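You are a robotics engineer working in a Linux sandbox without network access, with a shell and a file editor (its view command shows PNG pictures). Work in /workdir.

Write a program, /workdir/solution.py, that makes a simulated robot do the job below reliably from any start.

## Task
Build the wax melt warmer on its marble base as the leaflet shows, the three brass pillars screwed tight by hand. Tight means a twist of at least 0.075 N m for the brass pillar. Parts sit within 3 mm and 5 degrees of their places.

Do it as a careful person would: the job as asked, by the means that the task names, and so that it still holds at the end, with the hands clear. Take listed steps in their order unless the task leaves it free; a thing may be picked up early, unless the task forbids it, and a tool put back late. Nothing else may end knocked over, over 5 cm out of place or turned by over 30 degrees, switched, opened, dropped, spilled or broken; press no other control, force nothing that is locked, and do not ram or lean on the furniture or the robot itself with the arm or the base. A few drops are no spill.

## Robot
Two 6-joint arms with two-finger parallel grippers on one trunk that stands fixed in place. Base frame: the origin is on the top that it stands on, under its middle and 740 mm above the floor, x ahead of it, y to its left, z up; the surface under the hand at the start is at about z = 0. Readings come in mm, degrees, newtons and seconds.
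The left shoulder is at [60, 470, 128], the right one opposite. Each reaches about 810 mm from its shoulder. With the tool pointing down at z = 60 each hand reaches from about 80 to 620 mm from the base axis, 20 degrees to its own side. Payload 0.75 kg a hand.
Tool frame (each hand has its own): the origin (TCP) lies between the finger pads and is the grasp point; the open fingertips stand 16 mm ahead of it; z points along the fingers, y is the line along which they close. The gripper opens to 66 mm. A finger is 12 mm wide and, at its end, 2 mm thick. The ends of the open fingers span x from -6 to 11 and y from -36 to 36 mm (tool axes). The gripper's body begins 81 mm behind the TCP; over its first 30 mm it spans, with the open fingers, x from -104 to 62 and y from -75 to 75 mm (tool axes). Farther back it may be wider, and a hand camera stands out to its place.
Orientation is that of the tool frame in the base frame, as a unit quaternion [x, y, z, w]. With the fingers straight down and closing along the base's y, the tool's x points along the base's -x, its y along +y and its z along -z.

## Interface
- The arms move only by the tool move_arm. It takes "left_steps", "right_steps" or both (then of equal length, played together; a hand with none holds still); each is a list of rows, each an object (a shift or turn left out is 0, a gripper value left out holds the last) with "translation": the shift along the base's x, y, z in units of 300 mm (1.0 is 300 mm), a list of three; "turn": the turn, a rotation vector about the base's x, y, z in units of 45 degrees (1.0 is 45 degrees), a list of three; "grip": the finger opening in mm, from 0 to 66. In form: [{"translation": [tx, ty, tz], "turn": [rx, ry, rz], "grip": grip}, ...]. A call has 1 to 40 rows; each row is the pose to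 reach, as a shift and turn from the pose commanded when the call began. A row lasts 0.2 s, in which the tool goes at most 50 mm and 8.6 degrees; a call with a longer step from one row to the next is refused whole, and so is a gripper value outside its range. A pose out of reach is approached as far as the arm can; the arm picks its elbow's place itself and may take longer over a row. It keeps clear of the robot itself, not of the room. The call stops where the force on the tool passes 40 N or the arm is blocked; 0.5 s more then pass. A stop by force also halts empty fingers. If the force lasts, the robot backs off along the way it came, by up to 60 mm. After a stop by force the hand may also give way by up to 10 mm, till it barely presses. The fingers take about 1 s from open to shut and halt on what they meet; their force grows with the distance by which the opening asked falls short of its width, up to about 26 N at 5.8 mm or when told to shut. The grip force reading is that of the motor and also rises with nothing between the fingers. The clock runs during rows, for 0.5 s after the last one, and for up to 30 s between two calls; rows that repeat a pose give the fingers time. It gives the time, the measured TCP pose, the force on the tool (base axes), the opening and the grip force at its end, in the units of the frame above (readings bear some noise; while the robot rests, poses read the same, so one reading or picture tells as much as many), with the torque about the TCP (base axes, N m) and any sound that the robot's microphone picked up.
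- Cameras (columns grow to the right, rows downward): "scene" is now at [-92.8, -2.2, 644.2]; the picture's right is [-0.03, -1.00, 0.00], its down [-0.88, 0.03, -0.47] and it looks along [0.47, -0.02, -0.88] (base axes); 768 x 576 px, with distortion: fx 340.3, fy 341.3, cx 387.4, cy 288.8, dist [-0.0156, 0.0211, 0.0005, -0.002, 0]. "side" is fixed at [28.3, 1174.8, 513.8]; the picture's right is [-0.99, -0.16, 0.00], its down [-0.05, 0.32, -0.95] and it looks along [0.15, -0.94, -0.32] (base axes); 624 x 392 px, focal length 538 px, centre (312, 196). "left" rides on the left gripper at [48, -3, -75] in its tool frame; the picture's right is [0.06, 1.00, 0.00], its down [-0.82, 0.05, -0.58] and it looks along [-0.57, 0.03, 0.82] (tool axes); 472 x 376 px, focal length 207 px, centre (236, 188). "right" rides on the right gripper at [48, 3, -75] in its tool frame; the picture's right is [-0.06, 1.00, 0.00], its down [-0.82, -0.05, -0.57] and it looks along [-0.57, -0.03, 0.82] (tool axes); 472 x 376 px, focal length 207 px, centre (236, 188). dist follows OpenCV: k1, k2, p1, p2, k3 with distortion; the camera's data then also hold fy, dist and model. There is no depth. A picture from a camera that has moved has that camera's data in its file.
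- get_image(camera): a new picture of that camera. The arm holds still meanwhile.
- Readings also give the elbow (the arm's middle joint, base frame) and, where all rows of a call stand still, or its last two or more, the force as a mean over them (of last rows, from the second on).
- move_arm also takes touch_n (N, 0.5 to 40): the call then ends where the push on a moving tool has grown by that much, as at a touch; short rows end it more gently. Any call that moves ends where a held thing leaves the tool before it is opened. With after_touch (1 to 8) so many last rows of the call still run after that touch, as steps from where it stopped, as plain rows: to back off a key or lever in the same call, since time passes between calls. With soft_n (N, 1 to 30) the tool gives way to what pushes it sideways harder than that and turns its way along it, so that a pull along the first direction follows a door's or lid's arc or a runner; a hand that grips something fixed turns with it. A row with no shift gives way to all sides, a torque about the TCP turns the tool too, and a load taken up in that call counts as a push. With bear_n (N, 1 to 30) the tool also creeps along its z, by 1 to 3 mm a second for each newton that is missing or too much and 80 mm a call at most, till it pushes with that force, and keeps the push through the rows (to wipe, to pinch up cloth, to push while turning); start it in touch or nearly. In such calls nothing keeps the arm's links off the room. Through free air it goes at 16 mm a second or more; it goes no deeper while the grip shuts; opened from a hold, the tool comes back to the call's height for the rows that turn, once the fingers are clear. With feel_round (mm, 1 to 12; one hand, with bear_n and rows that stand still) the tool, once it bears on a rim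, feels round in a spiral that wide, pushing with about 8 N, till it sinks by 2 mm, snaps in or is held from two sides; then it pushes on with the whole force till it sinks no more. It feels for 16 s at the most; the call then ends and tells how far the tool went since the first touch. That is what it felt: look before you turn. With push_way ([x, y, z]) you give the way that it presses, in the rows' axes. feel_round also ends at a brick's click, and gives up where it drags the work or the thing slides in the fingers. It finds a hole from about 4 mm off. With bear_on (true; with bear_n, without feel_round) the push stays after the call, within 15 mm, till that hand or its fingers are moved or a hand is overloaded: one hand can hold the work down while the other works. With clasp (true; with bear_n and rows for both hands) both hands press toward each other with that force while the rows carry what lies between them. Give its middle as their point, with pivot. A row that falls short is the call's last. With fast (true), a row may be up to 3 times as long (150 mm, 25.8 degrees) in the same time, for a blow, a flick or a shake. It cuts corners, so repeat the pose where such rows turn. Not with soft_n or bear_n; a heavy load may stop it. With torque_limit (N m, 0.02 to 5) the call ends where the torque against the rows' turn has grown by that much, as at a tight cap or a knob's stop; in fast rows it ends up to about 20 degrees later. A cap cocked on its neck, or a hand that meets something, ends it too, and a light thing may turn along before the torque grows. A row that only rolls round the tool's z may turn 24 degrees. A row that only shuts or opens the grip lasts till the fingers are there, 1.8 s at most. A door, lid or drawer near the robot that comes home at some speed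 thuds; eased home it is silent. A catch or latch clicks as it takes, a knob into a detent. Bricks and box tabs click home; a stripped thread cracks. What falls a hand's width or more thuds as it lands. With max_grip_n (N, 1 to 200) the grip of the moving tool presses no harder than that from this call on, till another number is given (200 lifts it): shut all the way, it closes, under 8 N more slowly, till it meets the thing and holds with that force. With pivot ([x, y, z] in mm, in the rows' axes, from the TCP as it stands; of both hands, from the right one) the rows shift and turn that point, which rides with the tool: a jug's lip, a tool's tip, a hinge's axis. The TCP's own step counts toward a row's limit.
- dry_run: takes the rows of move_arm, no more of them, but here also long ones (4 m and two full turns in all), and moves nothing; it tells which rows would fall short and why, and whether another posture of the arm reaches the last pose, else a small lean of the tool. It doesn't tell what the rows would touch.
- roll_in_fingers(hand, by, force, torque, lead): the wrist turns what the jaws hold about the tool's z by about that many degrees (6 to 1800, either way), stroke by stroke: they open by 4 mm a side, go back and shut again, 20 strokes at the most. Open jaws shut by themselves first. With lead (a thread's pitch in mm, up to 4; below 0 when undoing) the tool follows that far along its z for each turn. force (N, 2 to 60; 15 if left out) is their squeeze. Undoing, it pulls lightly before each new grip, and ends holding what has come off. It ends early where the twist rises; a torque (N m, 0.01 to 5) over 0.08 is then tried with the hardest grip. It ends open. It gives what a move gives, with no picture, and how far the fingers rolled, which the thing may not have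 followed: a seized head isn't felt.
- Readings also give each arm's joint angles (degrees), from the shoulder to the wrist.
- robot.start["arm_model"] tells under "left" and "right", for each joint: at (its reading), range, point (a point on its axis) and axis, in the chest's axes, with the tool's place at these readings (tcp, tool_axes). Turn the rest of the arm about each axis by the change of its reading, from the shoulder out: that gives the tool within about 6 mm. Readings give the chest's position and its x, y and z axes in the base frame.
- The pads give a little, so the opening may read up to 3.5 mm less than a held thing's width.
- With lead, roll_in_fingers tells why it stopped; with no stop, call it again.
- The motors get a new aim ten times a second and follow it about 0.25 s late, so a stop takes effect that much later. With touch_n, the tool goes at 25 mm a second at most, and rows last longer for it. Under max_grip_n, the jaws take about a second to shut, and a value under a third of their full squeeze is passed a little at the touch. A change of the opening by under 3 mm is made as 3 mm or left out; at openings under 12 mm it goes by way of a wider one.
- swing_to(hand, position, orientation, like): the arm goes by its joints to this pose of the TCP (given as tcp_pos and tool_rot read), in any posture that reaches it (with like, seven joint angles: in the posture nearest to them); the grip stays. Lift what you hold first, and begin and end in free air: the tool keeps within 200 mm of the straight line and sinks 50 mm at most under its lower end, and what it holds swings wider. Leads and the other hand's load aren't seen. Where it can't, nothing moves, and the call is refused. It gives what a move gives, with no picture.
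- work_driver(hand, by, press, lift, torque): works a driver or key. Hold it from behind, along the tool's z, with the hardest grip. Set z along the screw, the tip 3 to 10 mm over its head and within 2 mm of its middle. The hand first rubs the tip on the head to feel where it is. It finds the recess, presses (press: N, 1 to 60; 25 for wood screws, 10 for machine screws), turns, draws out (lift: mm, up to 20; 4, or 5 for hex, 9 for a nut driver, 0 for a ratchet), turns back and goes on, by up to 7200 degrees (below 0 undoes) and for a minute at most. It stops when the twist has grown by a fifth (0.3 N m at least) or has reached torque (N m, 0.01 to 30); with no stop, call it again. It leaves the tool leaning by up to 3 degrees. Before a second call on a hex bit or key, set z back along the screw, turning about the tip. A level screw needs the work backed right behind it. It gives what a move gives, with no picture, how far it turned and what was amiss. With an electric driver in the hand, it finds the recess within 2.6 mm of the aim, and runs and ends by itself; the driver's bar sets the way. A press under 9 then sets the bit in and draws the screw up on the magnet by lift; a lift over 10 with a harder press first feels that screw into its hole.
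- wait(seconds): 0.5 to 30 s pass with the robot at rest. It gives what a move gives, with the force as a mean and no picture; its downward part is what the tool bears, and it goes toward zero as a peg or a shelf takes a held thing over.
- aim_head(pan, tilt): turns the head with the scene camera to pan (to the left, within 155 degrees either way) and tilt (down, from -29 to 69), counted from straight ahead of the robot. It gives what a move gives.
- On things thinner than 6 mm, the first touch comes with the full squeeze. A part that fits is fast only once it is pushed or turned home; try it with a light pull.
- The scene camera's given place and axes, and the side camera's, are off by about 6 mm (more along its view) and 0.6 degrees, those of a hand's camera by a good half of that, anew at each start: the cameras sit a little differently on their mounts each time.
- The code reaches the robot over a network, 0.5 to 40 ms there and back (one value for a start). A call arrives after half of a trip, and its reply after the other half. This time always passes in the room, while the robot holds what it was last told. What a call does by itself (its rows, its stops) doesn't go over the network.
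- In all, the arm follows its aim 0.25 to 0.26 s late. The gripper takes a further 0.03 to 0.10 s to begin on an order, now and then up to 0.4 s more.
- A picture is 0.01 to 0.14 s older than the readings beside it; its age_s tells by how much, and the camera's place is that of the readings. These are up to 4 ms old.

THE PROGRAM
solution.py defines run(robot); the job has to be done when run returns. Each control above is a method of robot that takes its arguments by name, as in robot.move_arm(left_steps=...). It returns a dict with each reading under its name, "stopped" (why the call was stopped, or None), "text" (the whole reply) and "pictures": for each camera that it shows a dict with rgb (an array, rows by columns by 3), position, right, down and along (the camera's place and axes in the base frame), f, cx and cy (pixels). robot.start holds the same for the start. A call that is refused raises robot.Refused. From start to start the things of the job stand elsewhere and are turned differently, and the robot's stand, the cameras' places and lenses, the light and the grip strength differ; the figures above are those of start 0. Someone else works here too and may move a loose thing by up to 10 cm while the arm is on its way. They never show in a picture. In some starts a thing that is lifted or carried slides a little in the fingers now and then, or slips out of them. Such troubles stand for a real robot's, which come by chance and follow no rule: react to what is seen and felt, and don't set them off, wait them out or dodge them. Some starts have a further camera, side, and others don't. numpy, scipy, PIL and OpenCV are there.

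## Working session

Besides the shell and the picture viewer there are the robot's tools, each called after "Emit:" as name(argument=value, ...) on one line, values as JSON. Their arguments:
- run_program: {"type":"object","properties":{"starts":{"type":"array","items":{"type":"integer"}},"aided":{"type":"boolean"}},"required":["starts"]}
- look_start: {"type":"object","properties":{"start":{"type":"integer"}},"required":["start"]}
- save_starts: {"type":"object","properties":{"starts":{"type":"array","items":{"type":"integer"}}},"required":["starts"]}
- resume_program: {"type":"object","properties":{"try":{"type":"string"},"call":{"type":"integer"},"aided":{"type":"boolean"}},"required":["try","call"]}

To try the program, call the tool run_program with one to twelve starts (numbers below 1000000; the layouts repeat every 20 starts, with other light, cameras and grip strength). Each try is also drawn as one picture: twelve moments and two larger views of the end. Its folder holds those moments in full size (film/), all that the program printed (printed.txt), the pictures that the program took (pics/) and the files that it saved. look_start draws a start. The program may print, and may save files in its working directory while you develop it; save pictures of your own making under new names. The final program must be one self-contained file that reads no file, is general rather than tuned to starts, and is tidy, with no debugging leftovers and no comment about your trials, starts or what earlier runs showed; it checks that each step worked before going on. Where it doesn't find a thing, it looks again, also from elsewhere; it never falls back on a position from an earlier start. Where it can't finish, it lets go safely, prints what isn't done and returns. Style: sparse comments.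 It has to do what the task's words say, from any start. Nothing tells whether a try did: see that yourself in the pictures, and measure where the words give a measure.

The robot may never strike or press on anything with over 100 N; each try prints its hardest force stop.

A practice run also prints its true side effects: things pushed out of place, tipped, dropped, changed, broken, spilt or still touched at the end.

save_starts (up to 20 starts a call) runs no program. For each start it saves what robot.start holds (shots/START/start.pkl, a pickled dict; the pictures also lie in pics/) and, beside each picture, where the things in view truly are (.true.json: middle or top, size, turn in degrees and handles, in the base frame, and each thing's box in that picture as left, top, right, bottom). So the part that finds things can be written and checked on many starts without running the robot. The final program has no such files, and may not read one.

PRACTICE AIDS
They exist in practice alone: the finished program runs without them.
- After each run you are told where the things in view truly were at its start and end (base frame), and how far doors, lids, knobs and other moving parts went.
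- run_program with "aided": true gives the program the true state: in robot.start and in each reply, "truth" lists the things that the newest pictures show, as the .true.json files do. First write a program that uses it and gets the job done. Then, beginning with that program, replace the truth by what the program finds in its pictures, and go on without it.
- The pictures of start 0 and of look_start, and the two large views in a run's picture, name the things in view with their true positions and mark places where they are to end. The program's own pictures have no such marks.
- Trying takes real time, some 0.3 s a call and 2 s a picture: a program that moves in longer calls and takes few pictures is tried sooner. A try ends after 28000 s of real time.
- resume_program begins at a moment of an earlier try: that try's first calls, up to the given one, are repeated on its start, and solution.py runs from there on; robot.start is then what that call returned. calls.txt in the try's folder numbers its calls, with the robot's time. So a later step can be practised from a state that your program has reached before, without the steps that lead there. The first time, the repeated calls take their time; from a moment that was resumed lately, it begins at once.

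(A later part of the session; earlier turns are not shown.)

```bash
cd /workdir && sed -n 1,340p src/f_job.py
```

```text
# ---- The job ----

TRACKING = (3, 3, 3, 0.6, 0.6, 2)
PADS = (2.4, 0, 10)


class Room:
    """Distances from balls to groups of convex pieces. The first group is the robot, which keeps a margin of its own."""

    def __init__(self, groups):
        planes = [piece.planes @ inv(T) for group in groups for piece, T in group]
        self.planes, self.margins = np.vstack(planes), np.eye(len(groups))[0] * 15
        self.pieces, self.groups = (np.cumsum([0] + [len(p) for p in parts[:-1]]) for parts in (planes, groups))

    def gaps(self, T, balls):
        d = apply(T, balls[:, :3]) @ self.planes[:, :3].T + self.planes[:, 3]
        return np.minimum.reduceat((np.maximum.reduceat(d, self.pieces, axis=1) - balls[:, 3:]).min(0), self.groups) - self.margins


def level(T, z=0.0):
    return flat(T[0, 3], T[1, 3], z, heading(T[:, 0]))


def grasp_of(height, direction, tilt, pads=PADS):
    """The tool in a thing's frame."""
    R = rz(direction) @ ry(-tilt) @ DOWN
    return pose(R, UP * (height - 10 + 0.08 * abs(tilt)) - R @ pads)


def turns(seat, step):
    return [seat @ flat(0, 0, 0, a) for a in range(0, 360, step)]


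def vacant(parent, seats):
    return [seat for seat in seats if all(norm(gap(seat, thing.local)[:2]) > 10 for thing in parent.children)]


def crown_shift(view, pillar, across):
    """How far along its axis a pillar's top must be moved to look as it did when it was gripped."""
    shifts = np.array([[z, y] for z in np.arange(-17, 4, 0.25) for y in np.arange(-1.5, 1.6, 0.5)])
    reliefs = view.relief(apply(pillar.T, CROWN) + (shifts @ [pillar.T[:3, 2], across])[:, None])
    likeness = np.corrcoef(pillar.crown, reliefs)[0, 1:]
    return shifts[likeness.argmax(), 0] if likeness.max() > 0.5 else 0.0


def pane_slip(view, pane, pressed, others):
    """The pose, among those slid and turned between the pads, at which a held pane's visible corners show best."""
    corners, pad = PANE_CORNERS * np.sign([pane.local[0, 0], 1, 1]), apply(inv(pane.local), PADS)
    shifts = np.array([[x, 0, z] for x in np.arange(-3, 3.1, 0.5) for z in np.arange(-17, 6, 0.5)])
    across = [[-0.45, 0.5, 0.5, -0.45], [0, 0.7, 0.7, 0], [-0.45, 0.5, 0.5, -0.45]]
    found, open_sight = [], view.hidden(apply(pane.T, corners[-24:]), others).mean() < 0.7
    for pitch in np.arange(-15, 15.1, 0.5):
        T = pane.T @ pose(ry(pitch), pad) @ flat(0, -pad[1], -pad[2])
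        uv = view.pixels(apply(T, corners + shifts[:, None])).reshape(-1, 3, 2, 3, 4, 2)
        amber = sample(view.tint("amber"), uv).mean(3)
        fall = ((amber[:, :, 0] - amber[:, :, 1]) * across).sum(2)
        fall[:, 2] *= open_sight & (uv[:, 1, 1, 2, 0, 1] > uv[:, 2, 0, 0, 0, 1])  # the top corner may hide the bottom one
        score = (fall / (abs(fall) + 0.15)).sum(1) - 0.02 * shifts[:, 0] ** 2 - 0.008 * abs(shifts[:, 2])
        found.append((score.max() - (0.005 if pressed else 0.07) * abs(pitch), T @ flat(*shifts[score.argmax()])))
    return max(found, key=lambda f: f[0])[1]


def presses(thing, depth):
    """Heights to aim at in turn, each with the height under which the thing then counts as down."""
    if depth <= 2:
        return [(0, 2), (-2, 2.8), (-5, 3.5)]
    gentle = [(depth - 5, -9)] if thing.model is PILLAR else []
    return gentle + [(-3, 0.3 * depth), (-7, depth - 2.5 if thing.height < 30 else depth / 2)]


def open_width(thing):
    return min(66.0, thing.width + (10 if thing.model is WAX and thing.parent else 18))


class Job:
    def __init__(self, robot):
        self.robot = robot
        self.arms = [Arm(robot, "left"), Arm(robot, "right")]
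        self.things = make_things()
        self.base = self.things["base"]
        self.all = [thing for root in self.things.values() for thing in root.family()]
        self.fixed, self.head_shift = solids(ROBOT, np.eye(4)), np.zeros(3)
        self.leaflet = None

    # -- Looking --

    def groups(self, skip=()):
        known = [thing for thing in self.all if thing not in skip and not thing.root().lost and not thing.lost]
        return [self.fixed, solids(LEAFLET, self.leaflet)] + [solids(thing.model, thing.T) for thing in known]

    def nearest(self, point):
        return min(self.arms, key=lambda arm: norm(arm.shoulder - point))

    def head_view(self):
        for arm in self.arms:
            self.park(arm)
        view = View(self.robot.get_image(camera="scene")["pictures"]["scene"])
        view.T[:3, 3] += self.head_shift
        return view

    def survey(self):
        """Find all things on the table with the head camera."""
        view = self.head_view()
        self.leaflet = find_leaflet(view)
        for thing in self.things.values():
            thing.lost = True
        for thing in self.things.values():
            view.solids = sum(self.groups(), [])
            score, T = find_on_table(view, thing)
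            if score > 0.2:
                thing.lost = False
                thing.put(level(T))

    def overviews(self, near):
        yield self.head_view()
        for spot in [np.clip(near, [160, -400, 0], [500, 400, 0])] + [np.array([x, y, 0]) for y in (0, 280, -280) for x in (220, 420)]:
            arm = self.nearest(spot)
            self.travel(arm, self.viewpoint(arm, spot, distance=200))
            yield arm.look()

    def find(self, thing):
        """Look for a lost thing in the seats near where it was, then on the table from several places."""
        last = thing.T
        for parent, seat in thing.likely:
            if parent and norm(gap(last, parent.T @ seat)[:2]) < 50:
                thing.put(parent.T @ seat, parent)
                self.seated(None, thing)
                if not thing.lost:
                    return
        thing.likely, best = [], (0.0, None)
        thing.put(level(last))
        for view in self.overviews(last[:3, 3]):
            view.solids = view.solids + sum(self.groups(), [])
            best = max(best, find_on_table(view, thing), key=lambda found: found[0])
            if best[0] > 0.45:
                break
        if best[0] < 0.15:
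            raise Failure("the %s is not to be found" % thing.name)
        thing.lost = False
        thing.put(level(best[1]))

    def sight(self, view, thing, radius, sigma=(5, 5, 1, 0.4, 0.4, 3)):
        """Look for a standing thing, with what is on it, near where it was; if it is there, note its pose."""
        own, model = view.solids, thing.assembly()
        view.solids = own + sum(self.groups(thing.family())[2:], [])
        last = thing.T if thing.parent else level(thing.T)
        sigma = np.multiply(sigma, [1, 1, 1, 1, 1, 1 if thing.period else 0.01])
        best = (0.55, None)
        for reach in sorted({min(radius, r) for r in (12, 25, 60)}):
            T = last
            if reach:
                _, T = search(view, model, T, reach, 2 + reach / 40, range(-8, 9, 4) if thing.period else [0], blur=2)
            T, share, count = fit(view, model, T, sigma, (10, 7, 5, 3, 2, 2))
            if reach and thing.model is PLATE:
                _, T = search(view, PIN_HOLES + SECTORS, T, 1, 1, range(-60, 60, 2))
                T, share, count = fit(view, model, T, sigma, (4, 3, 2, 2))
            if share > best[0] and count >= 20:
                best = (share + 0.02, T)
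        view.solids = own
        if best[1] is not None:
            thing.put(best[1], thing.parent)
        return best[1] is not None

    def track(self, view, root, radius, sigma=TRACKING):
        """Sight a thing that stands on the table; if it is gone, it is lost."""
        if not (self.sight(view, root, radius, sigma) or (radius < 45 and self.sight(view, root, 45))):
            root.lost = True
            root.not_at.append(root.T[:2, 3])
            raise Trouble("the %s is not where it was" % root.name)

    def in_hand(self, view, arm, pressed):
        """Measure how the held thing lies in the fingers, where it may have slid, or turned if it was pressed on."""
        thing, frame = arm.children[0], arm.T @ flat(0, 0, 8)
        if not arm.holds(thing):
            raise Trouble("the %s has left the fingers" % thing.name)

        def refit(sigma, drops=(0,)):
            best = (15, thing.T)
            for drop in drops:
                T, share, count = fit(view, thing.model, raised(thing.T, -drop), sigma, (12, 8, 5, 3, 2, 2), frame)
                if share > 0.35 and count > 1.05 * best[0]:
                    best = (count, T)
            thing.put(best[1], arm)

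        swing = 0.3 if thing.model in (HOLDER, LIGHT, DISH) else 3 if pressed else 1.2
        if thing.model is PANE:
            thing.put(pane_slip(view, thing, pressed, sum(self.groups([thing]), [])), arm)
            refit([0.1, 0.5, 0.1, 0.4, 0.1, 0.4])
        elif thing.model is PILLAR:
            for _ in range(2):
                refit([0.15, 0.5, 0.1, 0.4, swing, 0.4])
                thing.local = thing.local @ flat(0, 0, crown_shift(view, thing, frame[:3, 1]))
        else:
            refit([1, 0.5, 2.5, 0.4, swing, 0.4], (0, 4, 9))
        if thing.model is PLATE:
            score, T = search(view, PIN_HOLES + SECTORS, thing.T, 0, 1, np.arange(-6, 6.1, 0.5))
            thing.put(T if score > 0.1 else thing.T, arm)

    def seated(self, arm, thing):
        """Look whether a thing sits where it was put, first from where this arm is. If not, note where it is or that it is lost."""
        seat, parent, middle = thing.local, thing.parent, flat(0, 0, thing.height / 2)
        for yaw in [None] * bool(arm) + [0, 70, -70]:
            if yaw is not None:
                arm = self.nearest(thing.T[:3, 3])
                self.travel(arm, self.viewpoint(arm, (thing.T @ middle)[:3, 3], yaw, distance=75))
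            view, thing.lost, local = arm.look(), False, thing.local
            if parent:
                thing.put(thing.T)
                self.sight(view, parent.root(), 0 if yaw is None else 12, TRACKING)
                thing.put(parent.T @ local, parent)
            if self.sight(view, thing, 0, (2, 2, 2, 2, 2, 2)) or self.sight(view, thing, 20, (4, 4, 5, 5, 5, 4)):
                off = gap(seat @ middle, thing.local @ middle)
                good = norm(off[:2]) < (2.3 if thing.model is WAX else 4) and abs(off[2]) < 3.5 and norm(off[3:5]) < 4
                if not parent or (yaw is not None and not good):
                    return not parent
                if good:
                    thing.local = seat
                    return True
        thing.lost = True
        return False

    def viewpoint(self, arm, point, yaw=0.0, back=10.0, distance=120.0):
        """A free pose from which the hand's camera sees this point."""
        room, balls = Room(self.groups(arm.children)), self.balls(arm)
        for distance in np.arange(distance, distance + 130, 15):
            T = arm.aim(point, yaw)
            T = arm.eased(T @ pose(np.eye(3), [back, 0, -distance]), point)
            if room.gaps(T, balls).min() > 20:
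                break
        return T

    def calibrate(self):
        sightings, miss = [], np.inf
        for arm in self.arms:
            arm.offset, arm.mount = np.zeros(6), arm.finger_mount
        for arm in self.arms:
            count = 0
            for yaw, back, distance in ((0, 10, 170), (-80, 10, 130), (80, 10, 130), (0, 110, 130), (0, 0, 110)):
                self.travel(arm, self.viewpoint(arm, apply(self.base.T, UP * DECK), yaw, back, distance))
                view, known = arm.look(), self.base.T
                if self.sight(view, self.base, 25 if count else 60, (20, 20, 20, 5, 5, 5)):
                    sightings.append((arm, arm.q, inv(view.T) @ self.base.T))
                    (known, miss), count = calibrate(self.arms, sightings), count + 1
                self.base.put(known)
            if count < 3 or miss > 6:
                raise Trouble("the hands' cameras could not be tuned on the base")

    # -- Moving about --

    def balls(self, arm, opening=None):
        balls = hand_balls(arm.opening if opening is None else opening)
        for thing in arm.children:
            P = np.vstack([piece.P[::1 + len(piece.P) // 24] for piece in thing.model] + [np.outer(range(0, int(thing.height), 15), UP)])
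            balls = np.vstack([balls, np.c_[apply(thing.local, P), np.full(len(P), 1.0)]])
        return balls

    def lifted(self, arm, T, dz):
        """T raised; where that is out of reach, tilted about the lowest point of the hand or of what it holds."""
        T = raised(T, dz)
        return arm.eased(T, apply(T, arm.children[0].local[:3, 3] if arm.children else [0, 0, 16]))

    def travel(self, arm, goal, **options):
        for other in self.arms:
            if other is not arm:
                self.park(other)
        self.cross(arm, goal, **options)

    def cross(self, arm, goal, **options):
        """Up, across at the least height that clears everything, and down."""
        if arm.adrift:
            arm.anchor()
        start, room, balls = arm.T, Room(self.groups(arm.children)), self.balls(arm, max(arm.opening, options.get("grip", 0)))
        low = norm(gap(start, goal)[:2]) < 60 or (arm.children and not any(thing.lost for thing in self.all))
        routes = []
        for z in range(40 if low else 140, 340, 20):
            a, b = (self.lifted(arm, T, z - T[2, 3]) if z > T[2, 3] + 4 else T for T in (start, goal))
            legs = [(start, a), (b, goal)]
            worst = min(room.gaps(T, balls).min() for T in arm.between(a, b, np.linspace(0, 1, 25)))
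            ends = min(room.gaps(T, balls).min() for leg in legs for T in arm.between(*leg, [0.25, 0.5, 0.75]))
            routes.append((min(worst, ends + 15), [T for T in (a, b) if T is not start and T is not goal]))
            if worst > 20:
                break
        arm.move(*max(routes, key=lambda route: route[0])[1], goal, speed=130 if arm.children else 200, **options)

    def park(self, arm):
        goal = arm.aim(arm.shoulder + [230, arm.sign * 20, 130])
        if arm.parked:
            return
        if self.leaflet is None:
            arm.anchor()
            arm.move(goal, speed=200)
        else:
            self.cross(arm, goal)
        arm.parked = True

    def recover(self):
        """Note what has left the fingers, and get clear after a stop."""
        for arm in self.arms:
            for thing in arm.children:
                if not arm.holds(thing):
                    thing.put(level(thing.T))
                    thing.lost = True
            with suppress(Trouble):
                if arm.shut and not arm.children:
                    arm.grip(min(66, arm.opening + 10))
                if arm.adrift:
                    arm.stops.append(arm.T)
                    arm.move(self.lifted(arm, arm.T, 40), speed=60, free=False)

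    def persist(self, action, tries):
        for _ in range(tries):
            try:
                for thing in self.all:
                    if thing.lost:
                        self.find(thing)
                return action()
            except (Trouble, self.robot.Refused) as trouble:
                why = str(trouble)
                self.recover()
        raise Failure(why)

    # -- Choosing an arm and a grasp --

    def effort(self, arm, thing, T, lift, room, balls):
        """What speaks against this tool pose with a straight lift from it; infinite if it cannot be."""
        if not (arm.reaches(T) and arm.reaches(raised(T, lift))):
            return np.inf
        gaps = np.min([room.gaps(raised(T, dz), balls) for dz in (0, 20, 40)], 0)
        if gaps.min() < (6 if thing.model is PANE else 1):
            return np.inf
        roll, far = abs(ik(arm.shoulder, T)[5]), max(0, stretch(arm.shoulder, raised(T, lift)) - 540)
        stops = sum(norm(gap(S, T)[:2]) < 30 and norm(gap(S, T)[3:]) < 20 for S in arm.stops)
        return 0.2 * (np.maximum(0, 16 - gaps) ** 2).sum() + 0.05 * roll + 0.15 * far + 0.01 * max(0, far - 20) ** 2 + 25 * stops

    def grasps(self, thing):
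        """Each way (effort, arm, grasp) to take a thing."""
        if thing.parent in self.arms:
            yield 0, thing.parent, inv(thing.local)
```

```bash
cd /workdir && sed -n 340,680p src/f_job.py
```

```text
            yield 0, thing.parent, inv(thing.local)
            return
        room, balls = Room(self.groups([thing, thing.parent])), hand_balls(open_width(thing))
        for tilt in (8, 14, 20) if thing.model is PANE else (0, 8, -8, 15, -15, 22, 30, 38):
            for arm in self.arms:
                for direction in (0, 180) if thing.period == 180 else np.arange(0, 360, 15) - heading(thing.T[:, 0]):
                    grasp = grasp_of(thing.grip, direction, tilt)
                    T = level(thing.T, thing.T[2, 3]) @ grasp
                    awkward = max(tilt, -2 * tilt)
                    if thing.model is PLATE:
                        awkward += max(0, 20 - abs(wrap(direction - 60, 120)))  # its holes would be out of the camera's sight
                    yield awkward + self.effort(arm, thing, T, 22 if thing.parent else 10, room, balls), arm, grasp

    def plan(self, thing, parent, seats):
        """The best (effort, arm, grasp, seat) to take a thing to one of these seats on its parent, or on the table."""
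        room, balls = Room(self.groups([thing, parent])), hand_balls(min(66, thing.width + 6))
        best, known = (np.inf, None, None, None), {}
        for taking, arm, grasp in self.grasps(thing):
            for seat in seats if taking < best[0] else ():
                T = (parent.T @ seat if parent else seat) @ grasp
                key = (arm, *T.round(1).flat)
                if key not in known:
                    known[key] = self.effort(arm, thing, T, 16, room, balls)
                if taking + known[key] < best[0]:
                    best = (taking + known[key], arm, grasp, seat)
        return best

    # -- Taking and setting down --

    def approach(self, arm, thing, grasp, opening):
        """Bring the open fingers round a thing."""
        planned, clear = thing.T, thing.height - apply(grasp, UP * 16)[2] + 8

        def goal(dz):
            return self.lifted(arm, level(thing.T, thing.T[2, 3]) @ grasp, dz)

        for radius in (45, 12, 12):
            self.travel(arm, goal(clear + 18), grip=opening)
            before = thing.T
            self.track(arm.look(), thing.root(), radius, (5, 5, 1, 0.4, 0.4, 3))
            moved = gap(planned, thing.T)
            if norm(moved[:3]) > 15 or abs(moved[5]) > 8:
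                raise Trouble("the %s has moved" % thing.name)
            if norm(gap(before, thing.T)[:2]) < 4:
                break
        if opening < thing.width + 12:
            arm.move(goal(clear), speed=70)
            arm.settle(goal(clear), apply(goal(clear), UP * 16), 1.0, 3)
        arm.move(goal(10), goal(0), speed=70)
        arm.settle(goal(0), apply(goal(0), UP * 8), 1.0, 4)

    def withdraw(self, arm, thing):
        arm.grip(min(66, thing.width + (6 if thing.model is WAX else 8)))
        arm.move(self.lifted(arm, arm.T, thing.T[2, 3] + thing.height - arm.T[2, 3] + 42), speed=70)

    def pick(self, arm, thing, grasp):
        self.approach(arm, thing, grasp, open_width(thing))
        arm.grip(0, thing.force)
        thing.likely, thing.misses = [(thing.parent, thing.local)], 0
        if not arm.holds(thing):
            arm.grip(open_width(thing))
            arm.move(self.lifted(arm, arm.T, 40), speed=70)
            thing.lost = True
            raise Trouble("the fingers missed the %s" % thing.name)
        aside = apply(inv(arm.T) @ thing.T, UP * thing.grip)[1]
        thing.put(nudge(thing.T, np.r_[-arm.T[:3, 1] * aside, 0, 0, 0]), arm)
        if thing.model is PILLAR:
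            thing.crown = arm.look().relief(apply(thing.T, CROWN))
        arm.move(raised(arm.T, 22), speed=50, free=False)
        if not arm.holds(thing):
            raise Trouble("the %s has left the fingers" % thing.name)

    def entry(self, thing, depth, again=0):
        """The point that enters first, the thing's pose at the rim of its seat, and its way in.

        A pane feels for its slot with one corner, and with the other one after a miss."""
        if thing.model is not PANE:
            return np.zeros(3), flat(0, 0, depth), []
        side = np.sign(thing.local[0, 0]) * (-1) ** again
        corner = np.array([side * 33.7, 0, 0])
        rim = flat(-4 * side, 0, depth) @ pose(ry(5 * side), corner) @ flat(*-corner)
        way = [flat(x * side, y, z) @ rim for x, y, z in ((0, 0, -3), (0, 2, -3), (0, -2, -3), (0, 0, -5), (5.5, 0, -5))]
        return corner, rim, way + [flat(side, 0, depth - 7)]

    def place(self, arm, thing, parent, seat, depth):
        """Lower the held thing into its seat, which is that deep; lift and aim anew while it stays on the rim."""
        def target():
            return parent.T @ seat if parent else seat

        def goal(T):
            return arm.eased(target() @ T @ inv(thing.local), apply(target() @ T, tip))

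        def look(pressed):
            view, before = arm.look(), target()
            self.in_hand(view, arm, pressed)
            if parent and thing.model is not PLATE:
                self.track(view, parent.root(), 6)
            if norm(gap(before, target())[:2]) > 12 or lean(goal(np.eye(4)) @ thing.local @ inv(target())) > 3.5:
                raise Trouble("the %s or its place has moved" % thing.name)

        def off():
            return (inv(target()) @ thing.T)[:3, 3]

        thing.likely, thing.misses = [(parent, seat)] + thing.likely[-1:], thing.misses + 1
        tip, rim, way = self.entry(thing, depth)
        self.travel(arm, goal(raised(rim, 22)))
        look(thing.misses > 1)
        for again, aside in enumerate(((0, 0), (0, 0), (0, 0), (0, 1.5), (0, -1.5), (1.5, 0), (-1.5, 0))):
            tip, rim, way = self.entry(thing, depth, again)
            arm.move(goal(raised(rim, 8)), speed=50)
            look(again)
            over = flat(*aside, 3) @ rim
            arm.move(goal(over), speed=50)
            arm.settle(goal(over), apply(target() @ over, tip), 0.7, 3)
            for dz, left in presses(thing, depth):
                arm.move(*(goal(flat(*aside) @ T) for T in way * (dz == -3) + [flat(0, 0, dz)]), speed=25, free=False)
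                down = off()[2] < left and norm(off()[:2]) < 4
                if down or off()[2] > depth - 1 > 1:
                    break
            if down and thing.model in (WAX, PILLAR):
                look(False)
                down = norm(off()[:2]) < (1.3 if thing.model is WAX else 3) and off()[2] < (4.5 if thing.model is WAX else 3.5)
            if down and arm.holds(thing):
                return thing.put(target(), parent)
        raise Trouble("the %s does not go in" % thing.name)

    def bring(self, things, parent, seats, depth, tries=14, direct=False):
        """Take one of these things to one of these seats. A pillar on its stud stays in the fingers."""
        def attempt():
            for thing in things:
                if thing.parent is parent and any(np.allclose(thing.local, seat) for seat in seats):
                    return thing
            (_, arm, grasp, seat), thing = min(((self.plan(t, parent, seats), t) for t in things), key=lambda r: r[0][0])
            if not direct and (arm is None or (thing.parent is arm and thing.misses > (0 if thing.model is PLATE else 1))):
                things[:] = [self.relay(things, parent, seats)]
                raise Trouble("the %s needs another grasp" % thing.name)
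            if arm is None:
                raise Trouble("the %s is out of reach" % thing.name)
            if thing.parent is not arm:
                if thing.model is PLATE and parent:
                    self.travel(arm, self.lifted(arm, parent.T @ seat @ grasp, 35))
                    self.track(arm.look(), parent, 12)
                self.pick(arm, thing, grasp)
            things[:] = [thing]
            self.place(arm, thing, parent, seat, depth)
            if thing.model is not PILLAR or parent is not self.base:
                self.withdraw(arm, thing)
                if not self.seated(arm, thing):
                    raise Trouble("the %s does not sit right" % thing.name)
            return thing

        return self.persist(attempt, tries)

    def stations(self, thing):
        """Where a thing can be put down between two grasps, as (parent, seats, depth)."""
        block, stand = self.things["block"], self.things["stand"]
        if thing.model is PILLAR:
            return [(block, turns(seat, 15), HOLE_DEPTH) for seat in vacant(block, HOLES)]
        if thing.model is PANE:
            return [(rack, turns(seat, 180), depth) for rack, seats, depth in ((self.base, CHANNELS, CHANNEL_DEPTH), (stand, SLOTS, SLOT_DEPTH))
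                    for seat in vacant(rack, seats)]
        return self.free_spots(thing)

    def free_spots(self, thing):
        spots = [flat(x, y) for x in range(160, 450, 40) for y in range(-200, 210, 40)]
        room, ball = Room(self.groups([thing])), np.array([[0, 0, 10, thing.size]])
        return [(None, turns(T, 30), 2) for T in sorted(spots, key=lambda T: 0.1 * abs(T[1, 3]) - min(60, room.gaps(T, ball).min()))[:6]]

    def relay(self, things, parent, seats):
        """Put one of these things down where a hand can take it on to one of these seats."""
        best = (np.inf, None, None)
        for thing in things:
            home = thing.T, thing.parent
            for station in self.stations(thing):
                there, _, _, seat = self.plan(thing, *station[:2])
                if seat is not None:
                    thing.put(station[0].T @ seat if station[0] else seat, station[0])
                    onward = self.plan(thing, parent, seats)[0]
                    best = min(best, (there + onward + 50 * (station[0] is not self.base), thing, station), key=lambda r: r[0])
                    thing.put(*home)
        if best[1] is None:
            raise Failure("the %s is out of reach" % things[0].name)
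        return self.bring([best[1]], *best[2], tries=8, direct=True)

    # -- Screwing --

    def stroke(self, pillar, arm, tilt):
        """The longest clockwise run of directions in which this arm can hold the pillar."""
        room, balls = Room(self.groups([pillar, self.base])), hand_balls(24)
        foot, best, run = flat(*pillar.T[:3, 3]), [], []
        for direction in arm.azimuth(foot[:3, 3]) + np.arange(150, -151, -5):
            T = foot @ grasp_of(SCREW_GRIP, direction, tilt)
            run = run + [direction] if arm.reaches(T, 1) and room.gaps(T, balls).min() > 6 else []
            best = max(best, run, key=len)
        return best

    def screw(self, pillar):
        """Run a pillar down in strokes until it seats, twist it as hard as the fingers can, and test the twist."""
        def grasp(direction):
            return grasp_of(SCREW_GRIP, direction, tilt, PADS if tilt else (1.5, 0, 10))

        def hold(direction):
            return flat(*pillar.T[:3, 3]) @ grasp(direction)

        holder = next((arm for arm in self.arms if arm.shut), None)
        options = [(self.stroke(pillar, arm, tilt), arm, tilt) for arm in self.arms for tilt in (0, 10, 18, 26, 34)]
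        run, arm, tilt = max(options, key=lambda o: len(o[0]) * (0.3 if o[2] else 1) - 0.2 * o[2] + 3 * (o[1] is holder))
        if len(run) < 8:
            raise Failure("a pillar is out of reach for screwing")
        if arm is not holder:
            if holder:
                self.withdraw(holder, pillar)
            self.approach(arm, pillar, flat(0, 0, 0, -heading(pillar.T[:, 0])) @ grasp(run[0]), 30)
        stage, test, early = 0, 0.09, 0
        for _ in range(45):
            sweep, step, limit = ((300, 15, 0.05), (30, 5, 0.14), (30, 5, test))[stage]
            now = run[0] + wrap(heading(-arm.T[:, 0]) - run[0] + 150) - 150
            first = min(run[0], max(now, run[-1] + sweep))
            last = max(run[-1], first - sweep)
            arm.grip(24)
            if not tilt and lean(arm.T) < 2:
                arm.roll(arm.command[5] + now - first)
            else:
                arm.move(hold(first), speed=110)
            self.sight(arm.look(), self.base, 4, TRACKING)
            miss = gap(arm.T, hold(first))
            if norm(miss[:2]) > 1.2 or abs(miss[2]) > 5 or norm(miss[3:5]) > 1.2:
                arm.move(hold(first), speed=60)
                arm.settle(hold(first), hold(first)[:3, 3], 0.9, 3)
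            arm.relax(0.4, grip=0, max_grip_n=200)
            if arm.opening > pillar.width:
                arm.grip(0)
            if not arm.holds(pillar):
                pillar.lost = True
                raise Trouble("the fingers missed the pillar")
            begun = heading(-arm.T[:, 0])
            if tilt:
                poses = [hold(d) for d in np.linspace(first, last, int((first - last) / min(step, 7)) + 2)[1:]]
                felt = not arm.follow(poses, free=False, torque_limit=limit)
            else:
                felt = not arm.roll(arm.command[5] + first - last, step, torque_limit=limit)
            pillar.turned += wrap(begun - heading(-arm.T[:, 0]) - 150) + 150
            pillar.local = flat(*pillar.local[:2, 3], DECK + max(0, 3 - pillar.turned / 360))
            if stage == 2 and felt:
                self.withdraw(arm, pillar)
                if not self.seated(arm, pillar):
                    raise Trouble("a pillar does not sit right")
                return
            if stage == 2:
                stage, test = 0, max(0.078, test - 0.006)
            elif stage == 0 and felt and pillar.turned < 900 and early < 4:
                early += 1
            elif felt or stage == 1:
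                stage += 1
        raise Trouble("a pillar does not get tight")

    # -- The steps --

    def prepare(self):
        """Find the things, and tune the hands' cameras and the head's on the base."""
        self.head_shift = np.zeros(3)
        self.survey()
        if self.base.lost:
            self.find(self.base)
        self.calibrate()
        base = self.base.T
        self.survey()
        shift = gap(self.base.T, base)[:3]
        if self.base.lost or norm(shift) > 45:
            raise Trouble("the base has moved")
        for thing in self.things.values():
            thing.put(base if thing is self.base else flat(*shift) @ thing.T)
        self.head_shift, self.leaflet = shift, flat(*shift) @ self.leaflet

    def stack(self, name, below, z, depth):
        thing = self.things[name]
        self.bring([thing], self.things[below], turns(flat(0, 0, z), thing.period or 15), depth)

    def fill(self, model, seats, step, depth):
        """Bring a loose thing of this kind to the vacant seat on the base that is hardest to reach."""
        loose = [thing for thing in self.all if thing.model is model and thing.parent is not self.base]
        seat = max(vacant(self.base, seats), key=lambda s: min(self.plan(t, self.base, turns(s, step))[0] for t in loose))
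        return self.bring(loose, self.base, turns(seat, step), depth)

    def add_pillar(self):
        pillar = self.fill(PILLAR, STUDS, 15, STUD_DEPTH)
        seat = pillar.local

        def attempt():
            if pillar.parent is not self.base:
                self.bring([pillar], self.base, turns(seat, 15), STUD_DEPTH)
            self.screw(pillar)

        self.persist(attempt, 5)

    def steps(self):
        return ([("finding the parts", lambda: self.persist(self.prepare, 4)),
                 ("the teal holder in the brass ring", lambda: self.stack("holder", "base", DECK, 5.5)),
                 ("the night light in the holder", lambda: self.stack("light", "holder", 19, 7))]
                + [("pillar %d screwed tight" % n, self.add_pillar) for n in (1, 2, 3)]
                + [("pane %d in its channel" % n, lambda: self.fill(PANE, CHANNELS, 180, CHANNEL_DEPTH)) for n in (1, 2, 3)]
                + [("the top plate on the pins", lambda: self.stack("plate", "base", DECK + 95, 10)),
                   ("the dish on the collar", lambda: self.stack("dish", "plate", 11, 6)),
                   ("the wax melt in the dish", lambda: self.stack("wax", "dish", 11, 2))])

    def finish(self):
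        """Put down whatever is still held, and take the hands away."""
        for thing in self.all:
            thing.lost = False
        for arm in self.arms:
            for thing in list(arm.children):
                for station in self.stations(thing) + self.free_spots(thing):
                    if arm.children:
                        with suppress(Failure):
                            self.bring([thing], *station, tries=1, direct=True)
            with suppress(Failure):
                self.persist(lambda: self.park(arm), 3)


def run(robot):
    job = Job(robot)
    steps = job.steps()
    try:
        while steps:
            steps[0][1]()
            steps.pop(0)
    except Failure as failure:
        print("Stopped because %s. Not done: %s." % (failure, "; ".join(name for name, _ in steps)))
    job.finish()
```

```bash
cd /workdir && cat dbg.py; cat exp_flip.py; cat dev.py; cat ed.py; cat t50.py; ls
```

```text
import pickle, sys
np.set_printoptions(suppress=True, linewidth=200, precision=1)
LOG = open('log.txt', 'w')
def log(*a): print(*a, file=LOG, flush=True)
def say(*a): log(*a); print(*a)
FITS, _fit, _send, _look = [], fit, Arm.send, Arm.look
def fit(view, model, T, sigma, reaches=(6, 4, 3, 2, 2), frame=None):
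    r = _fit(view, model, T, sigma, reaches, frame)
    who = sys._getframe(1)
    if who.f_code.co_name not in ('find_on_table', 'find_leaflet', 'find_mount'):
        th = who.f_locals.get('thing'); name = th.name if th else ''
        FITS.append(dict(who=who.f_code.co_name.replace('refit', 'in_hand'), by=sys._getframe(2).f_code.co_name, name=name, rgb=view.rgb, f=view.f, c=view.c, cam=view.T.copy(), solids=list(view.solids), model=model, T0=T, T=r[0], sigma=sigma, frame=frame, share=r[1], count=r[2]))
        log('      fit%d' % (len(FITS) - 1), FITS[-1]['by'], who.f_code.co_name, name, '%.2f %d' % r[1:], gap(T, r[0]) if frame is None else gap(inv(frame) @ T, inv(frame) @ r[0]))
    return r
def dump():
    import gzip
    class P(pickle.Pickler):
        def reducer_override(s, o):
            if isinstance(o, Piece): return dict, (dict(o.__dict__, pid=id(o)),)
            return NotImplemented
    with gzip.open('fits.pkl.gz', 'wb', 1) as f: P(f).dump(FITS)
    pickle.dump(MOVES, open('moves.pkl', 'wb'))
MOVES = []
def _logsend(self, commands, **o):
    c0, q0 = self.command.copy(), self.q.copy()
    try: return _send(self, commands, **o)
    finally:
        MOVES.append(dict(side=self.side, c0=c0, q0=q0, commands=np.array(commands), q=self.q.copy(), offset=self.offset.copy(), o=o, held=len(self.children), t=self.reply['time'], who=sys._getframe(3).f_code.co_name, force=self.reply[self.side + '_ft_force'], torque=self.reply[self.side + '_wrist_torque'], opening=self.opening))
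        snd = {k: v for k, v in self.reply.items() if 'sound' in k or 'heard' in k}
        if any(snd.values()): say('  SOUND', now(self), snd)
Arm.send = _logsend
class Count:
    def __init__(s, robot, n=0): s.robot, s.n, s.start, s.Refused, s.last = robot, n, robot.start, robot.Refused, robot.start
    def __getattr__(s, name):
        def call(**k):
            s.last = getattr(s.robot, name)(**k); s.n += 1
            return s.last
        return call
def checkpoint(J, tag):
    owners = J.all + J.arms
    st = dict(n=J.robot.n, things=[(owners.index(t.parent) if t.parent else None, t.local, t.lost) for t in J.all],
              arms=[{k: v for k, v in a.__dict__.items() if k not in ('robot', 'children')} for a in J.arms],
              job=dict(leaflet=J.leaflet, head_shift=J.head_shift))
    pickle.dump(st, open('ck_%s.pkl' % tag, 'wb')); log('CK', tag, J.robot.n)
def restore(robot, path):
    st = pickle.load(open(path, 'rb'))
    class Dummy:
        start = pickle.load(open('/workdir/shots/0/start.pkl', 'rb'))
    J = Job(Dummy); J.robot = Count(robot, st['n']); owners = J.all + J.arms
    for a, d in zip(J.arms, st['arms']): d.pop('width'); a.__dict__.update(d); a.robot = J.robot
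    for t in J.all: t.children = []
    for t, (p, L, *lost) in zip(J.all, st['things']):
        t.parent, t.local, t.lost = None if p is None else owners[p], L, any(lost)
        if t.parent: t.parent.children.append(t)
    J.__dict__.update(st['job'])
    return J
def trace(cls, name, post):
    f = getattr(cls, name)
    def g(self, *a, **k):
        r = f(self, *a, **k); post(self, r, *a, **k); return r
    setattr(cls, name, g)
def now(a): return 't%d c%d f%d' % (a.reply['time'], a.robot.n, len(FITS))
HOPS = []
trace(Job, 'pick', lambda J, r, arm, thing, grasp: log(' pick', now(arm), arm.side[0], thing.name, 'tilt %d' % round(lean(grasp)), 'open', arm.opening, gap(inv(grasp), thing.local)))
trace(Job, 'place', lambda J, r, arm, thing, parent, seat, depth: log(' place', now(arm), thing.name))
_move = Arm.move
def _m(self, *g, **k):
    r = _move(self, *g, **k); fr = sys._getframe(1)
    if fr.f_code.co_name == 'place' and k.get('free') is False:
        L = fr.f_locals; log('   down', L['aside'], L['dz'], gap(np.eye(4), inv(L['target']()) @ L['thing'].T), self.reply[self.side+'_ft_force'])
        if L['dz'] == presses(L['thing'], L['depth'])[0][0]: HOPS.append(L['thing'].name.split()[-1][:3])
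    return r
Arm.move = _m
_inh = Job.in_hand
def _i(self, view, arm, pressed):
    t = arm.children[0]; before = t.local
    _inh(self, view, arm, pressed); g = gap(before, t.local)
    if norm(g[:3]) > 3 or norm(g[3:]) > 2.5: say('  SLID', now(arm), arm.children[0].name, g)
Job.in_hand = _i
_cs = crown_shift
def crown_shift(view, pillar, across):
    r = _cs(view, pillar, across); log('      crown', r, '%.2f' % np.corrcoef(pillar.crown, view.relief(apply(pillar.T @ flat(0, 0, r), CROWN)))[0, 1]); return r
def _seated(J, r, arm, thing):
    f = FITS[-1]; log(' seated', r, thing.name, '%.2f' % f['share'], gap(f['T0'], f['T']))
trace(Job, 'seated', _seated)
def _twist(arm, r, *a, **k):
    if 'torque_limit' in k: log('   twist', now(arm), arm.side[0], 'tilt %d' % lean(arm.T), k['torque_limit'], 'by %.0f' % (arm.q[5] - arm.q5), 'STOP' if not r else '', arm.opening)
    arm.q5 = arm.q[5]
trace(Arm, 'roll', _twist); trace(Arm, 'follow', _twist)
TURNS = []
trace(Job, 'screw', lambda J, r, pillar: (TURNS.append(round(pillar.turned)), log(' screwed', pillar.turned, J.base.T[:2, 3], '%.1f' % heading(J.base.T[:, 0]))))
trace(Job, 'find', lambda J, r, thing: say('  FOUND', thing.name, thing.T[:3, 3], thing.parent and thing.parent.name))
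_rec = Job.recover
def _r(self):
    a = max(self.arms, key=lambda a: a.reply['time'])
    say('  TROUBLE', now(a), str(sys.exc_info()[1])[:110], a.opening, a.T[:3, 3]); log(a.reply['text']); _rec(self)
Job.recover = _r
RESUME = None
def run(robot):
    J = restore(robot, '/workdir/runs/%s/ck_%d.pkl' % RESUME) if RESUME else Job(Count(robot))
    try:
        for i, (name, step) in enumerate(J.steps()):
            if RESUME and i < RESUME[1]: continue
            if i: checkpoint(J, i)
            step()
            if not i: log([a.offset for a in J.arms], J.head_shift, [t.name for t in J.all if t.lost])
    except Failure as e: say('FAILURE', name, e)
    finally:
        try: J.finish()
        finally: print(' '.join(HOPS), TURNS); dump()


def tool_at(point, direction, tilt):
    R = rz(direction) @ ry(-tilt) @ DOWN
    return pose(R, point - R @ PADS)

def quarter(self, thing, sense):
    middle = UP * thing.height / 2
    centre, axis = apply(thing.T, middle), thing.T[:3, 2]
    lying = abs(axis[2]) < 0.7
    height = thing.height / 2 if lying else thing.width / 2
    room, balls = Room(self.groups([thing])), hand_balls(open_width(thing))
    spots = [np.r_[centre[:2], height]] + [np.r_[s[1][0][:2, 3], height] for s in self.free_spots(thing)]
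    def ways(arm, points, directions, tilt):
        return min(((self.effort(arm, thing, T, 22, room, balls), T) for p in points for d in directions for T in [tool_at(p, d, tilt)]), key=lambda w: w[0])
    options = []
    for arm in self.arms:
        for first, second in ((50, -40), (-40, 50)):
            ds = [heading(axis * np.sign(-first * sense))] if lying else range(0, 360, 15)
            (a, P), (b, Q) = ways(arm, [centre], ds, first), ways(arm, spots, range(0, 360, 15), second)
            options.append((a + b, arm, P, Q)); say(arm.side, first, a, b)
    cost, arm, P, Q = min(options, key=lambda o: o[0])
    if cost == np.inf: raise Failure('no way')
    self.travel(arm, raised(P, 45), grip=open_width(thing))
    if thing.T[2, 2] > 0.7:
        before = thing.T; self.sight(arm.look(), thing, 25); P = flat(*gap(before, thing.T)[:3]) @ P; say('seen', gap(before, thing.T))
    else: shot(self, arm.look(), thing, 'pre')
    arm.move(raised(P, 10), P, speed=60); arm.settle(P, apply(P, PADS), 1.0, 3)
    arm.grip(0, thing.force); say('opening', arm.opening)
    thing.put(thing.T, arm)
    arm.move(raised(arm.T, 22), speed=50, free=False)
    self.travel(arm, raised(Q, 25))
    arm.move(raised(Q, 3), speed=50); arm.settle(raised(Q, 3), apply(raised(Q, 3), PADS), 1.0, 2)
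    arm.move(raised(Q, -3), speed=25, free=False); say('put', gap(Q, arm.T), arm.reply[arm.side + '_ft_force'], arm.opening)
    T = Q @ thing.local
    thing.put(T)
    arm.grip(min(66, thing.width + 8)); arm.move(raised(arm.T, 50), speed=60)
    return arm

SHOTS = []
def shot(J, view, thing, tag):
    tr = [t for t in (J.robot.last.get('truth') or [])] if isinstance(J.robot.last.get('truth'), list) else J.robot.last.get('truth')
    SHOTS.append(dict(tag=tag, name=thing.name, rgb=view.rgb, f=view.f, c=view.c, cam=view.T.copy(), solids=[(dict(p.__dict__), T) for p, T in view.solids], model=[], T=thing.T, truth=tr))

def run(robot):
    J = Job(Count(robot))
    try:
        J.persist(J.prepare, 3)
        shot(J, J.head_view(), J.base, 'head0')
        for name in ('holder', 'light', 'dish', 'wax'):
            thing = J.things[name]
            try:
                for k in range(2):
                    arm = quarter(J, thing, -1)
                    point = apply(thing.T, UP * thing.height / 2); say(name, k, point, thing.T[:3, 2])
                    arm = J.nearest(point)
                    for yaw in (0, 80, -80):
                        J.travel(arm, J.viewpoint(arm, point, yaw, 10, 70), grip=66); shot(J, arm.look(), thing, 'hand')
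                    shot(J, J.head_view(), thing, 'head')
            except (Trouble, Failure, robot.Refused) as e:
                say('X', name, e); J.recover()
                for a in J.arms:
                    for t in list(a.children): t.put(t.T); a.grip(66)
    finally:
        pickle.dump(SHOTS, open('shots.pkl', 'wb'))
from core import *
import pickle, json, glob, time
from mont import mont
np.set_printoptions(suppress=True,linewidth=200,precision=2)
def draw(view, items, k=3, crop=True, pad=15, flip=True, label=None):
    im = cv2.resize(view.rgb[..., ::-1], None, fx=k, fy=k, interpolation=cv2.INTER_CUBIC)
    U=[]
    for model,T in items:
        for p,P,n in outline(view, model, T):
            for u in view.pixels(apply(T,P)):
                cv2.circle(im, tuple(((u + .5) * k - .5).round().astype(int).tolist()), 1 if k>1.5 else 0, (255, 0, 0) if p.tint not in('black','teal','purple') else (0,0,255), -1); U.append(u)
    if crop and U:
        U=np.array(U); a=(np.maximum((U.min(0)-pad)*k,0)).astype(int); b=((U.max(0)+pad)*k).astype(int)
        im=im[a[1]:b[1],a[0]:b[0]]
    im=np.ascontiguousarray(im[::-1, ::-1] if flip else im)
    if label: cv2.putText(im,label,(3,12),0,0.45,(0,0,255),1)
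    return im
class Fake:
    def __init__(s,st): s.start=st
def start(s): return pickle.load(open(f'shots/{s}/start.pkl','rb'))
def truth(s):
    out=[]
    for f in glob.glob(f'shots/{s}/pics/000_*.true.json'):
        for t in json.load(open(f))['things']:
            if not any(o['name']==t['name'] and o['centre']==t['centre'] for o in out): out.append(t)
    return out
def loadfits(run):
    import gzip
    F=pickle.load(gzip.open(glob.glob(f'runs/{run}*/fits.pkl.gz')[0]))
    memo={}
    def pc(d):
        if id(d) not in memo:
            p=Piece.__new__(Piece); p.__dict__.update(d); memo[id(d)]=p
        return memo[id(d)]
    for e in F:
        v=View.__new__(View); v.rgb,v.f,v.c,v.T,v.maps=e['rgb'],e['f'],e['c'],e['cam'],{}
        v.solids=[(pc(p),T) for p,T in e['solids']]; e['view']=v; e['model']=[pc(p) for p in e['model']]
    return F
def show(run,idx,cols=4,k=2,crop=True,out='v/a.png',scale=1,pad=25):
    F=loadfits(run) if isinstance(run,str) else run
    cv2.imwrite(out,mont([draw(F[i]['view'],[(F[i]['model'],F[i]['T'])],k=k,crop=crop,pad=pad,label=f"{i} {F[i]['who']} {F[i]['share']:.2f}") for i in idx],cols,scale))
def revive(F):
    memo={}
    def pc(d):
        if id(d) not in memo:
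            p=Piece.__new__(Piece); p.__dict__.update(d); memo[id(d)]=p
        return memo[id(d)]
    for e in F:
        v=View.__new__(View); v.rgb,v.f,v.c,v.T,v.maps=e['rgb'],e['f'],e['c'],e['cam'],{}
        v.solids=[(pc(p),T) for p,T in e['solids']]; e['view']=v; e['model']=[pc(p) for p in e['model']]
    return F
def sub(path, *pairs):
    path='/workdir/src/'+path if not path.startswith('/') else path
    s=open(path).read()
    for a,b in pairs:
        assert s.count(a)==1,(path,a,s.count(a))
        s=s.replace(a,b)
    open(path,'w').write(s)
from dev import *
import sys
from t23 import marks
F=loadfits(sys.argv[1]); idx=[int(a) for a in sys.argv[3:]]
cv2.imwrite('v/a.png',mont([draw(F[i]['view'],[(F[i]['model'],F[i]['T'])],k=2,crop=True,pad=45,label=f"{i} {F[i]['share']:.2f}") for i in idx],int(sys.argv[2]),1))
base_fit.pkl
build.sh
core.py
dbg.py
dev.py
e1.py
e10.py
e11.py
e12.py
e2.py
e3.py
e4.py
e5.py
e6.py
e7.py
e8.py
e9.py
ed.py
exp_flip.py
geo.py
geo_base.py
geo_fing.py
kinfit.py
log.txt
mont.py
old
panes.pkl
pics
round.pkl
runs
shots
solution.py
src
src_v1
start0
t1.py
t10.py
t11.py
t12.py
t13.py
t14.py
t15.py
t16.py
t17.py
t18.py
t19.py
t2.py
t20.py
t21.py
t22.py
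t23.py
t24.py
t25.py
t26.py
t27.py
t28.py
t29.py
t3.py
t30.py
t31.py
t32.py
t33.py
t34.py
t35.py
t36.py
t37.py
t38.py
t39.py
t4.py
t40.py
t41.py
t42.py
t43.py
t44.py
t45.py
t46.py
t47.py
t48.py
t49.py
t5.py
t50.py
t51.py
t52.py
t53.py
t54.py
t55.py
t56.py
t57.py
t58.py
t6.py
t7.py
t8.py
t9.py
trk.py
v
v1.py
```

```bash
cd /workdir && ls runs | tail -20; grep -n "CK\|seated\|place\|down\|pick" runs/030_start49/log.txt | sed -n 25,70p
```

```text
029_start17
029_start19
029_start34
029_start40
029_start41
029_start42
030_start43
030_start44
030_start45
030_start46
030_start47
030_start48
030_start49
030_start50
030_start51
030_start52
030_start53
030_start54
031_start3
031_start8
115:   down (0, 0) 2.0 [ 0.6 -0.   2.4 -0.2 -0.3  0. ] [0.8, 0.7, 1.4]
116:   down (0, 0) -3 [ 1.5  0.8 -1.  -0.1 -0.2  0.2] [-2.4, -5.0, 4.4]
122: place t293 c144 f81 brass pillar
138:      fit90 seated sight marble base 0.93 399 [ 1.9 -0.1  1.   0.1  0.2  0.2]
139:      fit91 seated sight brass pillar 0.91 30 [-1.1  0.4 -0.6 -0.7 -0.   0. ]
140: seated True brass pillar 0.91 [-1.1  0.4 -0.6 -0.7 -0.   0. ]
142:CK 5 197
146: pick t402 c206 f95 r brass pillar tilt 0 open 13.2 [-0.9 -0.2 -1.4  0.2 -0.1 -0. ]
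157:   down (0, 0) 2.0 [-0.1  0.8  1.9  0.2  0.1  0.1] [3.1, 4.5, -0.5]
158:   down (0, 0) -3 [-0.2  1.  -1.   0.1 -0.   0. ] [4.2, 7.4, 2.8]
164: place t414 c214 f104 brass pillar
177:      fit110 seated sight marble base 0.86 392 [ 0.9 -0.2  0.5  0.1 -0.4  0.4]
178:      fit111 seated sight brass pillar 0.97 32 [-0.5 -0.  -0.2 -0.7 -0.  -0. ]
179: seated True brass pillar 0.97 [-0.5 -0.  -0.2 -0.7 -0.  -0. ]
181:CK 6 261
185: pick t502 c270 f115 l amber pane tilt 8 open 2.1 [-0.4  0.1 -0.4 -0.1 -0.4 -0.1]
192:   down (0, 0) -3 [-5.2 -0.7  3.9 -0.6  0.4 -0.5] [2.6, -5.4, 12.0]
193:   down (0, 0) -7 [-7.  -0.8  2.4 -0.9  0.8 -0.4] [1.7, -6.5, 15.8]
194: place t525 c280 f119 amber pane
195:      fit119 seated sight marble base 0.83 445 [ 0.4 -0.5 -1.4 -0.3 -0.7 -0.1]
196:      fit120 seated sight amber pane 0.78 38 [-1.2 -1.5  1.1  2.  -1.1 -1.5]
197: seated True amber pane 0.78 [-1.2 -1.5  1.1  2.  -1.1 -1.5]
198:CK 7 283
202: pick t542 c289 f124 l amber pane tilt 8 open 2.1 [ 0.4  0.6 -0.  -0.6  0.4 -0. ]
207:   down (0, 0) -3 [-1.2 -0.4 -1.2 -0.   0.2 -0.2] [1.5, -1.0, 8.6]
208: place t560 c296 f128 amber pane
209:      fit128 seated sight marble base 0.90 437 [ 1.3  0.4  0.3 -0.3 -0.6  0. ]
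210:      fit129 seated sight amber pane 1.00 51 [-0.4  0.4 -0.4  0.3  0.1 -0. ]
211: seated True amber pane 1.00 [-0.4  0.4 -0.4  0.3  0.1 -0. ]
212:CK 8 299
216: pick t576 c305 f133 l amber pane tilt 8 open 2.1 [ 0.3  0.3 -0.2 -0.3  0.6 -0.1]
221:   down (0, 0) -3 [ 1.   0.9  0.4 -0.   0.1 -0.1] [-1.9, 3.6, 10.4]
222: place t592 c311 f137 amber pane
223:      fit137 seated sight marble base 0.81 359 [ 1.1 -0.4 -0.  -0.3 -0.2 -0.3]
224:      fit138 seated sight amber pane 0.96 52 [ 0.4  0.1 -0.5  0.8  0.2 -0.7]
225: seated True amber pane 0.96 [ 0.4  0.1 -0.5  0.8  0.2 -0.7]
226:CK 9 314
236: pick t625 c326 f148 r top plate tilt 22 open 55.2 [-0.6 -0.2 -1.1  0.6  0.1  0.2]
243:   down (0, 0) -3 [-0.6  1.1  2.   0.6 -0.4 -0.3] [2.7, 6.8, -0.9]
244: place t638 c332 f154 top plate
245:      fit154 seated sight marble base 0.87 47 [-0.1  0.7 -0.5  0.   0.1  0.1]
246:      fit155 seated sight top plate 0.87 227 [-1.8 -0.1  0.3 -0.2 -0.3 -0.4]
247: seated True top plate 0.87 [-1.8 -0.1  0.3 -0.2 -0.3 -0.4]
248:CK 10 335
253: pick t658 c344 f160 r melt dish tilt 22 open 59.1 [ 0.5 -0.   0.3 -0.1  0.1 -0.4]
262:   down (0, 0) -3 [ 1.   0.  -0.9 -0.1 -0.1  0. ] [-0.1, 2.4, 10.0]
```

```bash
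cd /workdir && awk '/CK 7/,/CK 9/' runs/030_start49/log.txt; cat t23.py; cat mont.py
```

```text
CK 7 283
      fit121 track sight pane stand 0.96 257 [ 0.1  0.9 -2.3  0.3 -0.4 -0.2]
      fit122 track sight pane stand 0.96 257 [ 0.1  0.9 -2.3  0.3 -0.4 -0.2]
      fit123 track sight pane stand 0.96 257 [ 0.1  0.9 -2.3  0.3 -0.4 -0.2]
 pick t542 c289 f124 l amber pane tilt 8 open 2.1 [ 0.4  0.6 -0.  -0.6  0.4 -0. ]
      fit124 in_hand refit amber pane 0.74 74 [-0.  -0.6 -0.   0.4  0.   0.2]
      fit125 track sight marble base 0.86 416 [ 0.5  0.2  0.3 -0.3 -0.4 -0.7]
      fit126 in_hand refit amber pane 0.72 71 [ 0.  -0.3  0.   0.2  0.   0.2]
      fit127 track sight marble base 0.87 426 [-0.6 -0.   0.4  0.  -0.4  0.1]
   down (0, 0) -3 [-1.2 -0.4 -1.2 -0.   0.2 -0.2] [1.5, -1.0, 8.6]
 place t560 c296 f128 amber pane
      fit128 seated sight marble base 0.90 437 [ 1.3  0.4  0.3 -0.3 -0.6  0. ]
      fit129 seated sight amber pane 1.00 51 [-0.4  0.4 -0.4  0.3  0.1 -0. ]
 seated True amber pane 1.00 [-0.4  0.4 -0.4  0.3  0.1 -0. ]
CK 8 299
      fit130 track sight pane stand 0.92 230 [-0.4  0.7 -2.3  0.3 -0.3  0.2]
      fit131 track sight pane stand 0.92 230 [-0.8  0.7 -2.3  0.3 -0.3  0.2]
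      fit132 track sight pane stand 0.92 230 [ 1.8  0.7 -2.3  0.3 -0.3  0.2]
 pick t576 c305 f133 l amber pane tilt 8 open 2.1 [ 0.3  0.3 -0.2 -0.3  0.6 -0.1]
      fit133 in_hand refit amber pane 0.86 91 [-0.  -0.7  0.   0.6 -0.  -0.2]
      fit134 track sight marble base 0.93 371 [-0.5 -0.5  0.2 -0.2  0.   0.2]
      fit135 in_hand refit amber pane 0.85 88 [ 0.  -0.8 -0.   0.5  0.   0.3]
      fit136 track sight marble base 0.91 353 [-0.2  0.   0.1 -0.1  0.   0.1]
   down (0, 0) -3 [ 1.   0.9  0.4 -0.   0.1 -0.1] [-1.9, 3.6, 10.4]
 place t592 c311 f137 amber pane
      fit137 seated sight marble base 0.81 359 [ 1.1 -0.4 -0.  -0.3 -0.2 -0.3]
      fit138 seated sight amber pane 0.96 52 [ 0.4  0.1 -0.5  0.8  0.2 -0.7]
 seated True amber pane 0.96 [ 0.4  0.1 -0.5  0.8  0.2 -0.7]
CK 9 314
from dev import *
import sys
def marks(e,k=2,T=None,label=''):
    v=e['view']; T=e['T'] if T is None else T
    im=cv2.resize(v.rgb[...,::-1],None,fx=k,fy=k,interpolation=cv2.INTER_CUBIC); U=[]
    for p,P,n in outline(v,e['model'],T):
        uv=v.pixels(apply(T,P)); o,s=edges(v,p.tint,uv,n,np.full(len(P),2.0))
        for u,a,b in zip(uv,o,s):
            cv2.circle(im,tuple(((u+.5)*k-.5).round().astype(int).tolist()),1,(255,0,0) if b>0.03 and abs(a)<1.3 else (0,0,255),-1); U.append(u)
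    if U:
        U=np.array(U); a=(np.maximum((U.min(0)-15)*k,0)).astype(int); b=((U.max(0)+15)*k).astype(int); im=im[a[1]:b[1],a[0]:b[0]]
    im=np.ascontiguousarray(im[::-1,::-1]); cv2.putText(im,label+' %.2f'%e['share'],(3,12),0,0.45,(0,0,255),1); return im
if __name__=='__main__':
    ims=[]; C={}
    for a in sys.argv[2:]:
        r,i=a.split(':')
        if r not in C: C[r]=loadfits(r)
        ims.append(marks(C[r][int(i)],label=a[4:]))
    cv2.imwrite('v/a.png',mont(ims,int(sys.argv[1]),1))
import sys, cv2, numpy as np
def mont(ims, cols, scale=1.0):
    h=max(i.shape[0] for i in ims); w=max(i.shape[1] for i in ims)
    rows=(len(ims)+cols-1)//cols
    M=np.zeros((rows*h,cols*w,3),np.uint8)
    for k,i in enumerate(ims):
        M[(k//cols)*h:(k//cols)*h+i.shape[0],(k%cols)*w:(k%cols)*w+i.shape[1]]=i
    if scale!=1: M=cv2.resize(M,None,fx=scale,fy=scale,interpolation=cv2.INTER_CUBIC if scale>1 else cv2.INTER_AREA)
    return M
if __name__=='__main__':
    out,cols,scale=sys.argv[1],int(sys.argv[2]),float(sys.argv[3])
    ims=[]
    for f in sys.argv[4:]:
        i=cv2.imread(f); cv2.putText(i,f.split('/')[-1][:-4],(3,12),0,0.45,(0,0,255),1); ims.append(i)
    cv2.imwrite(out,mont(ims,cols,scale))
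```

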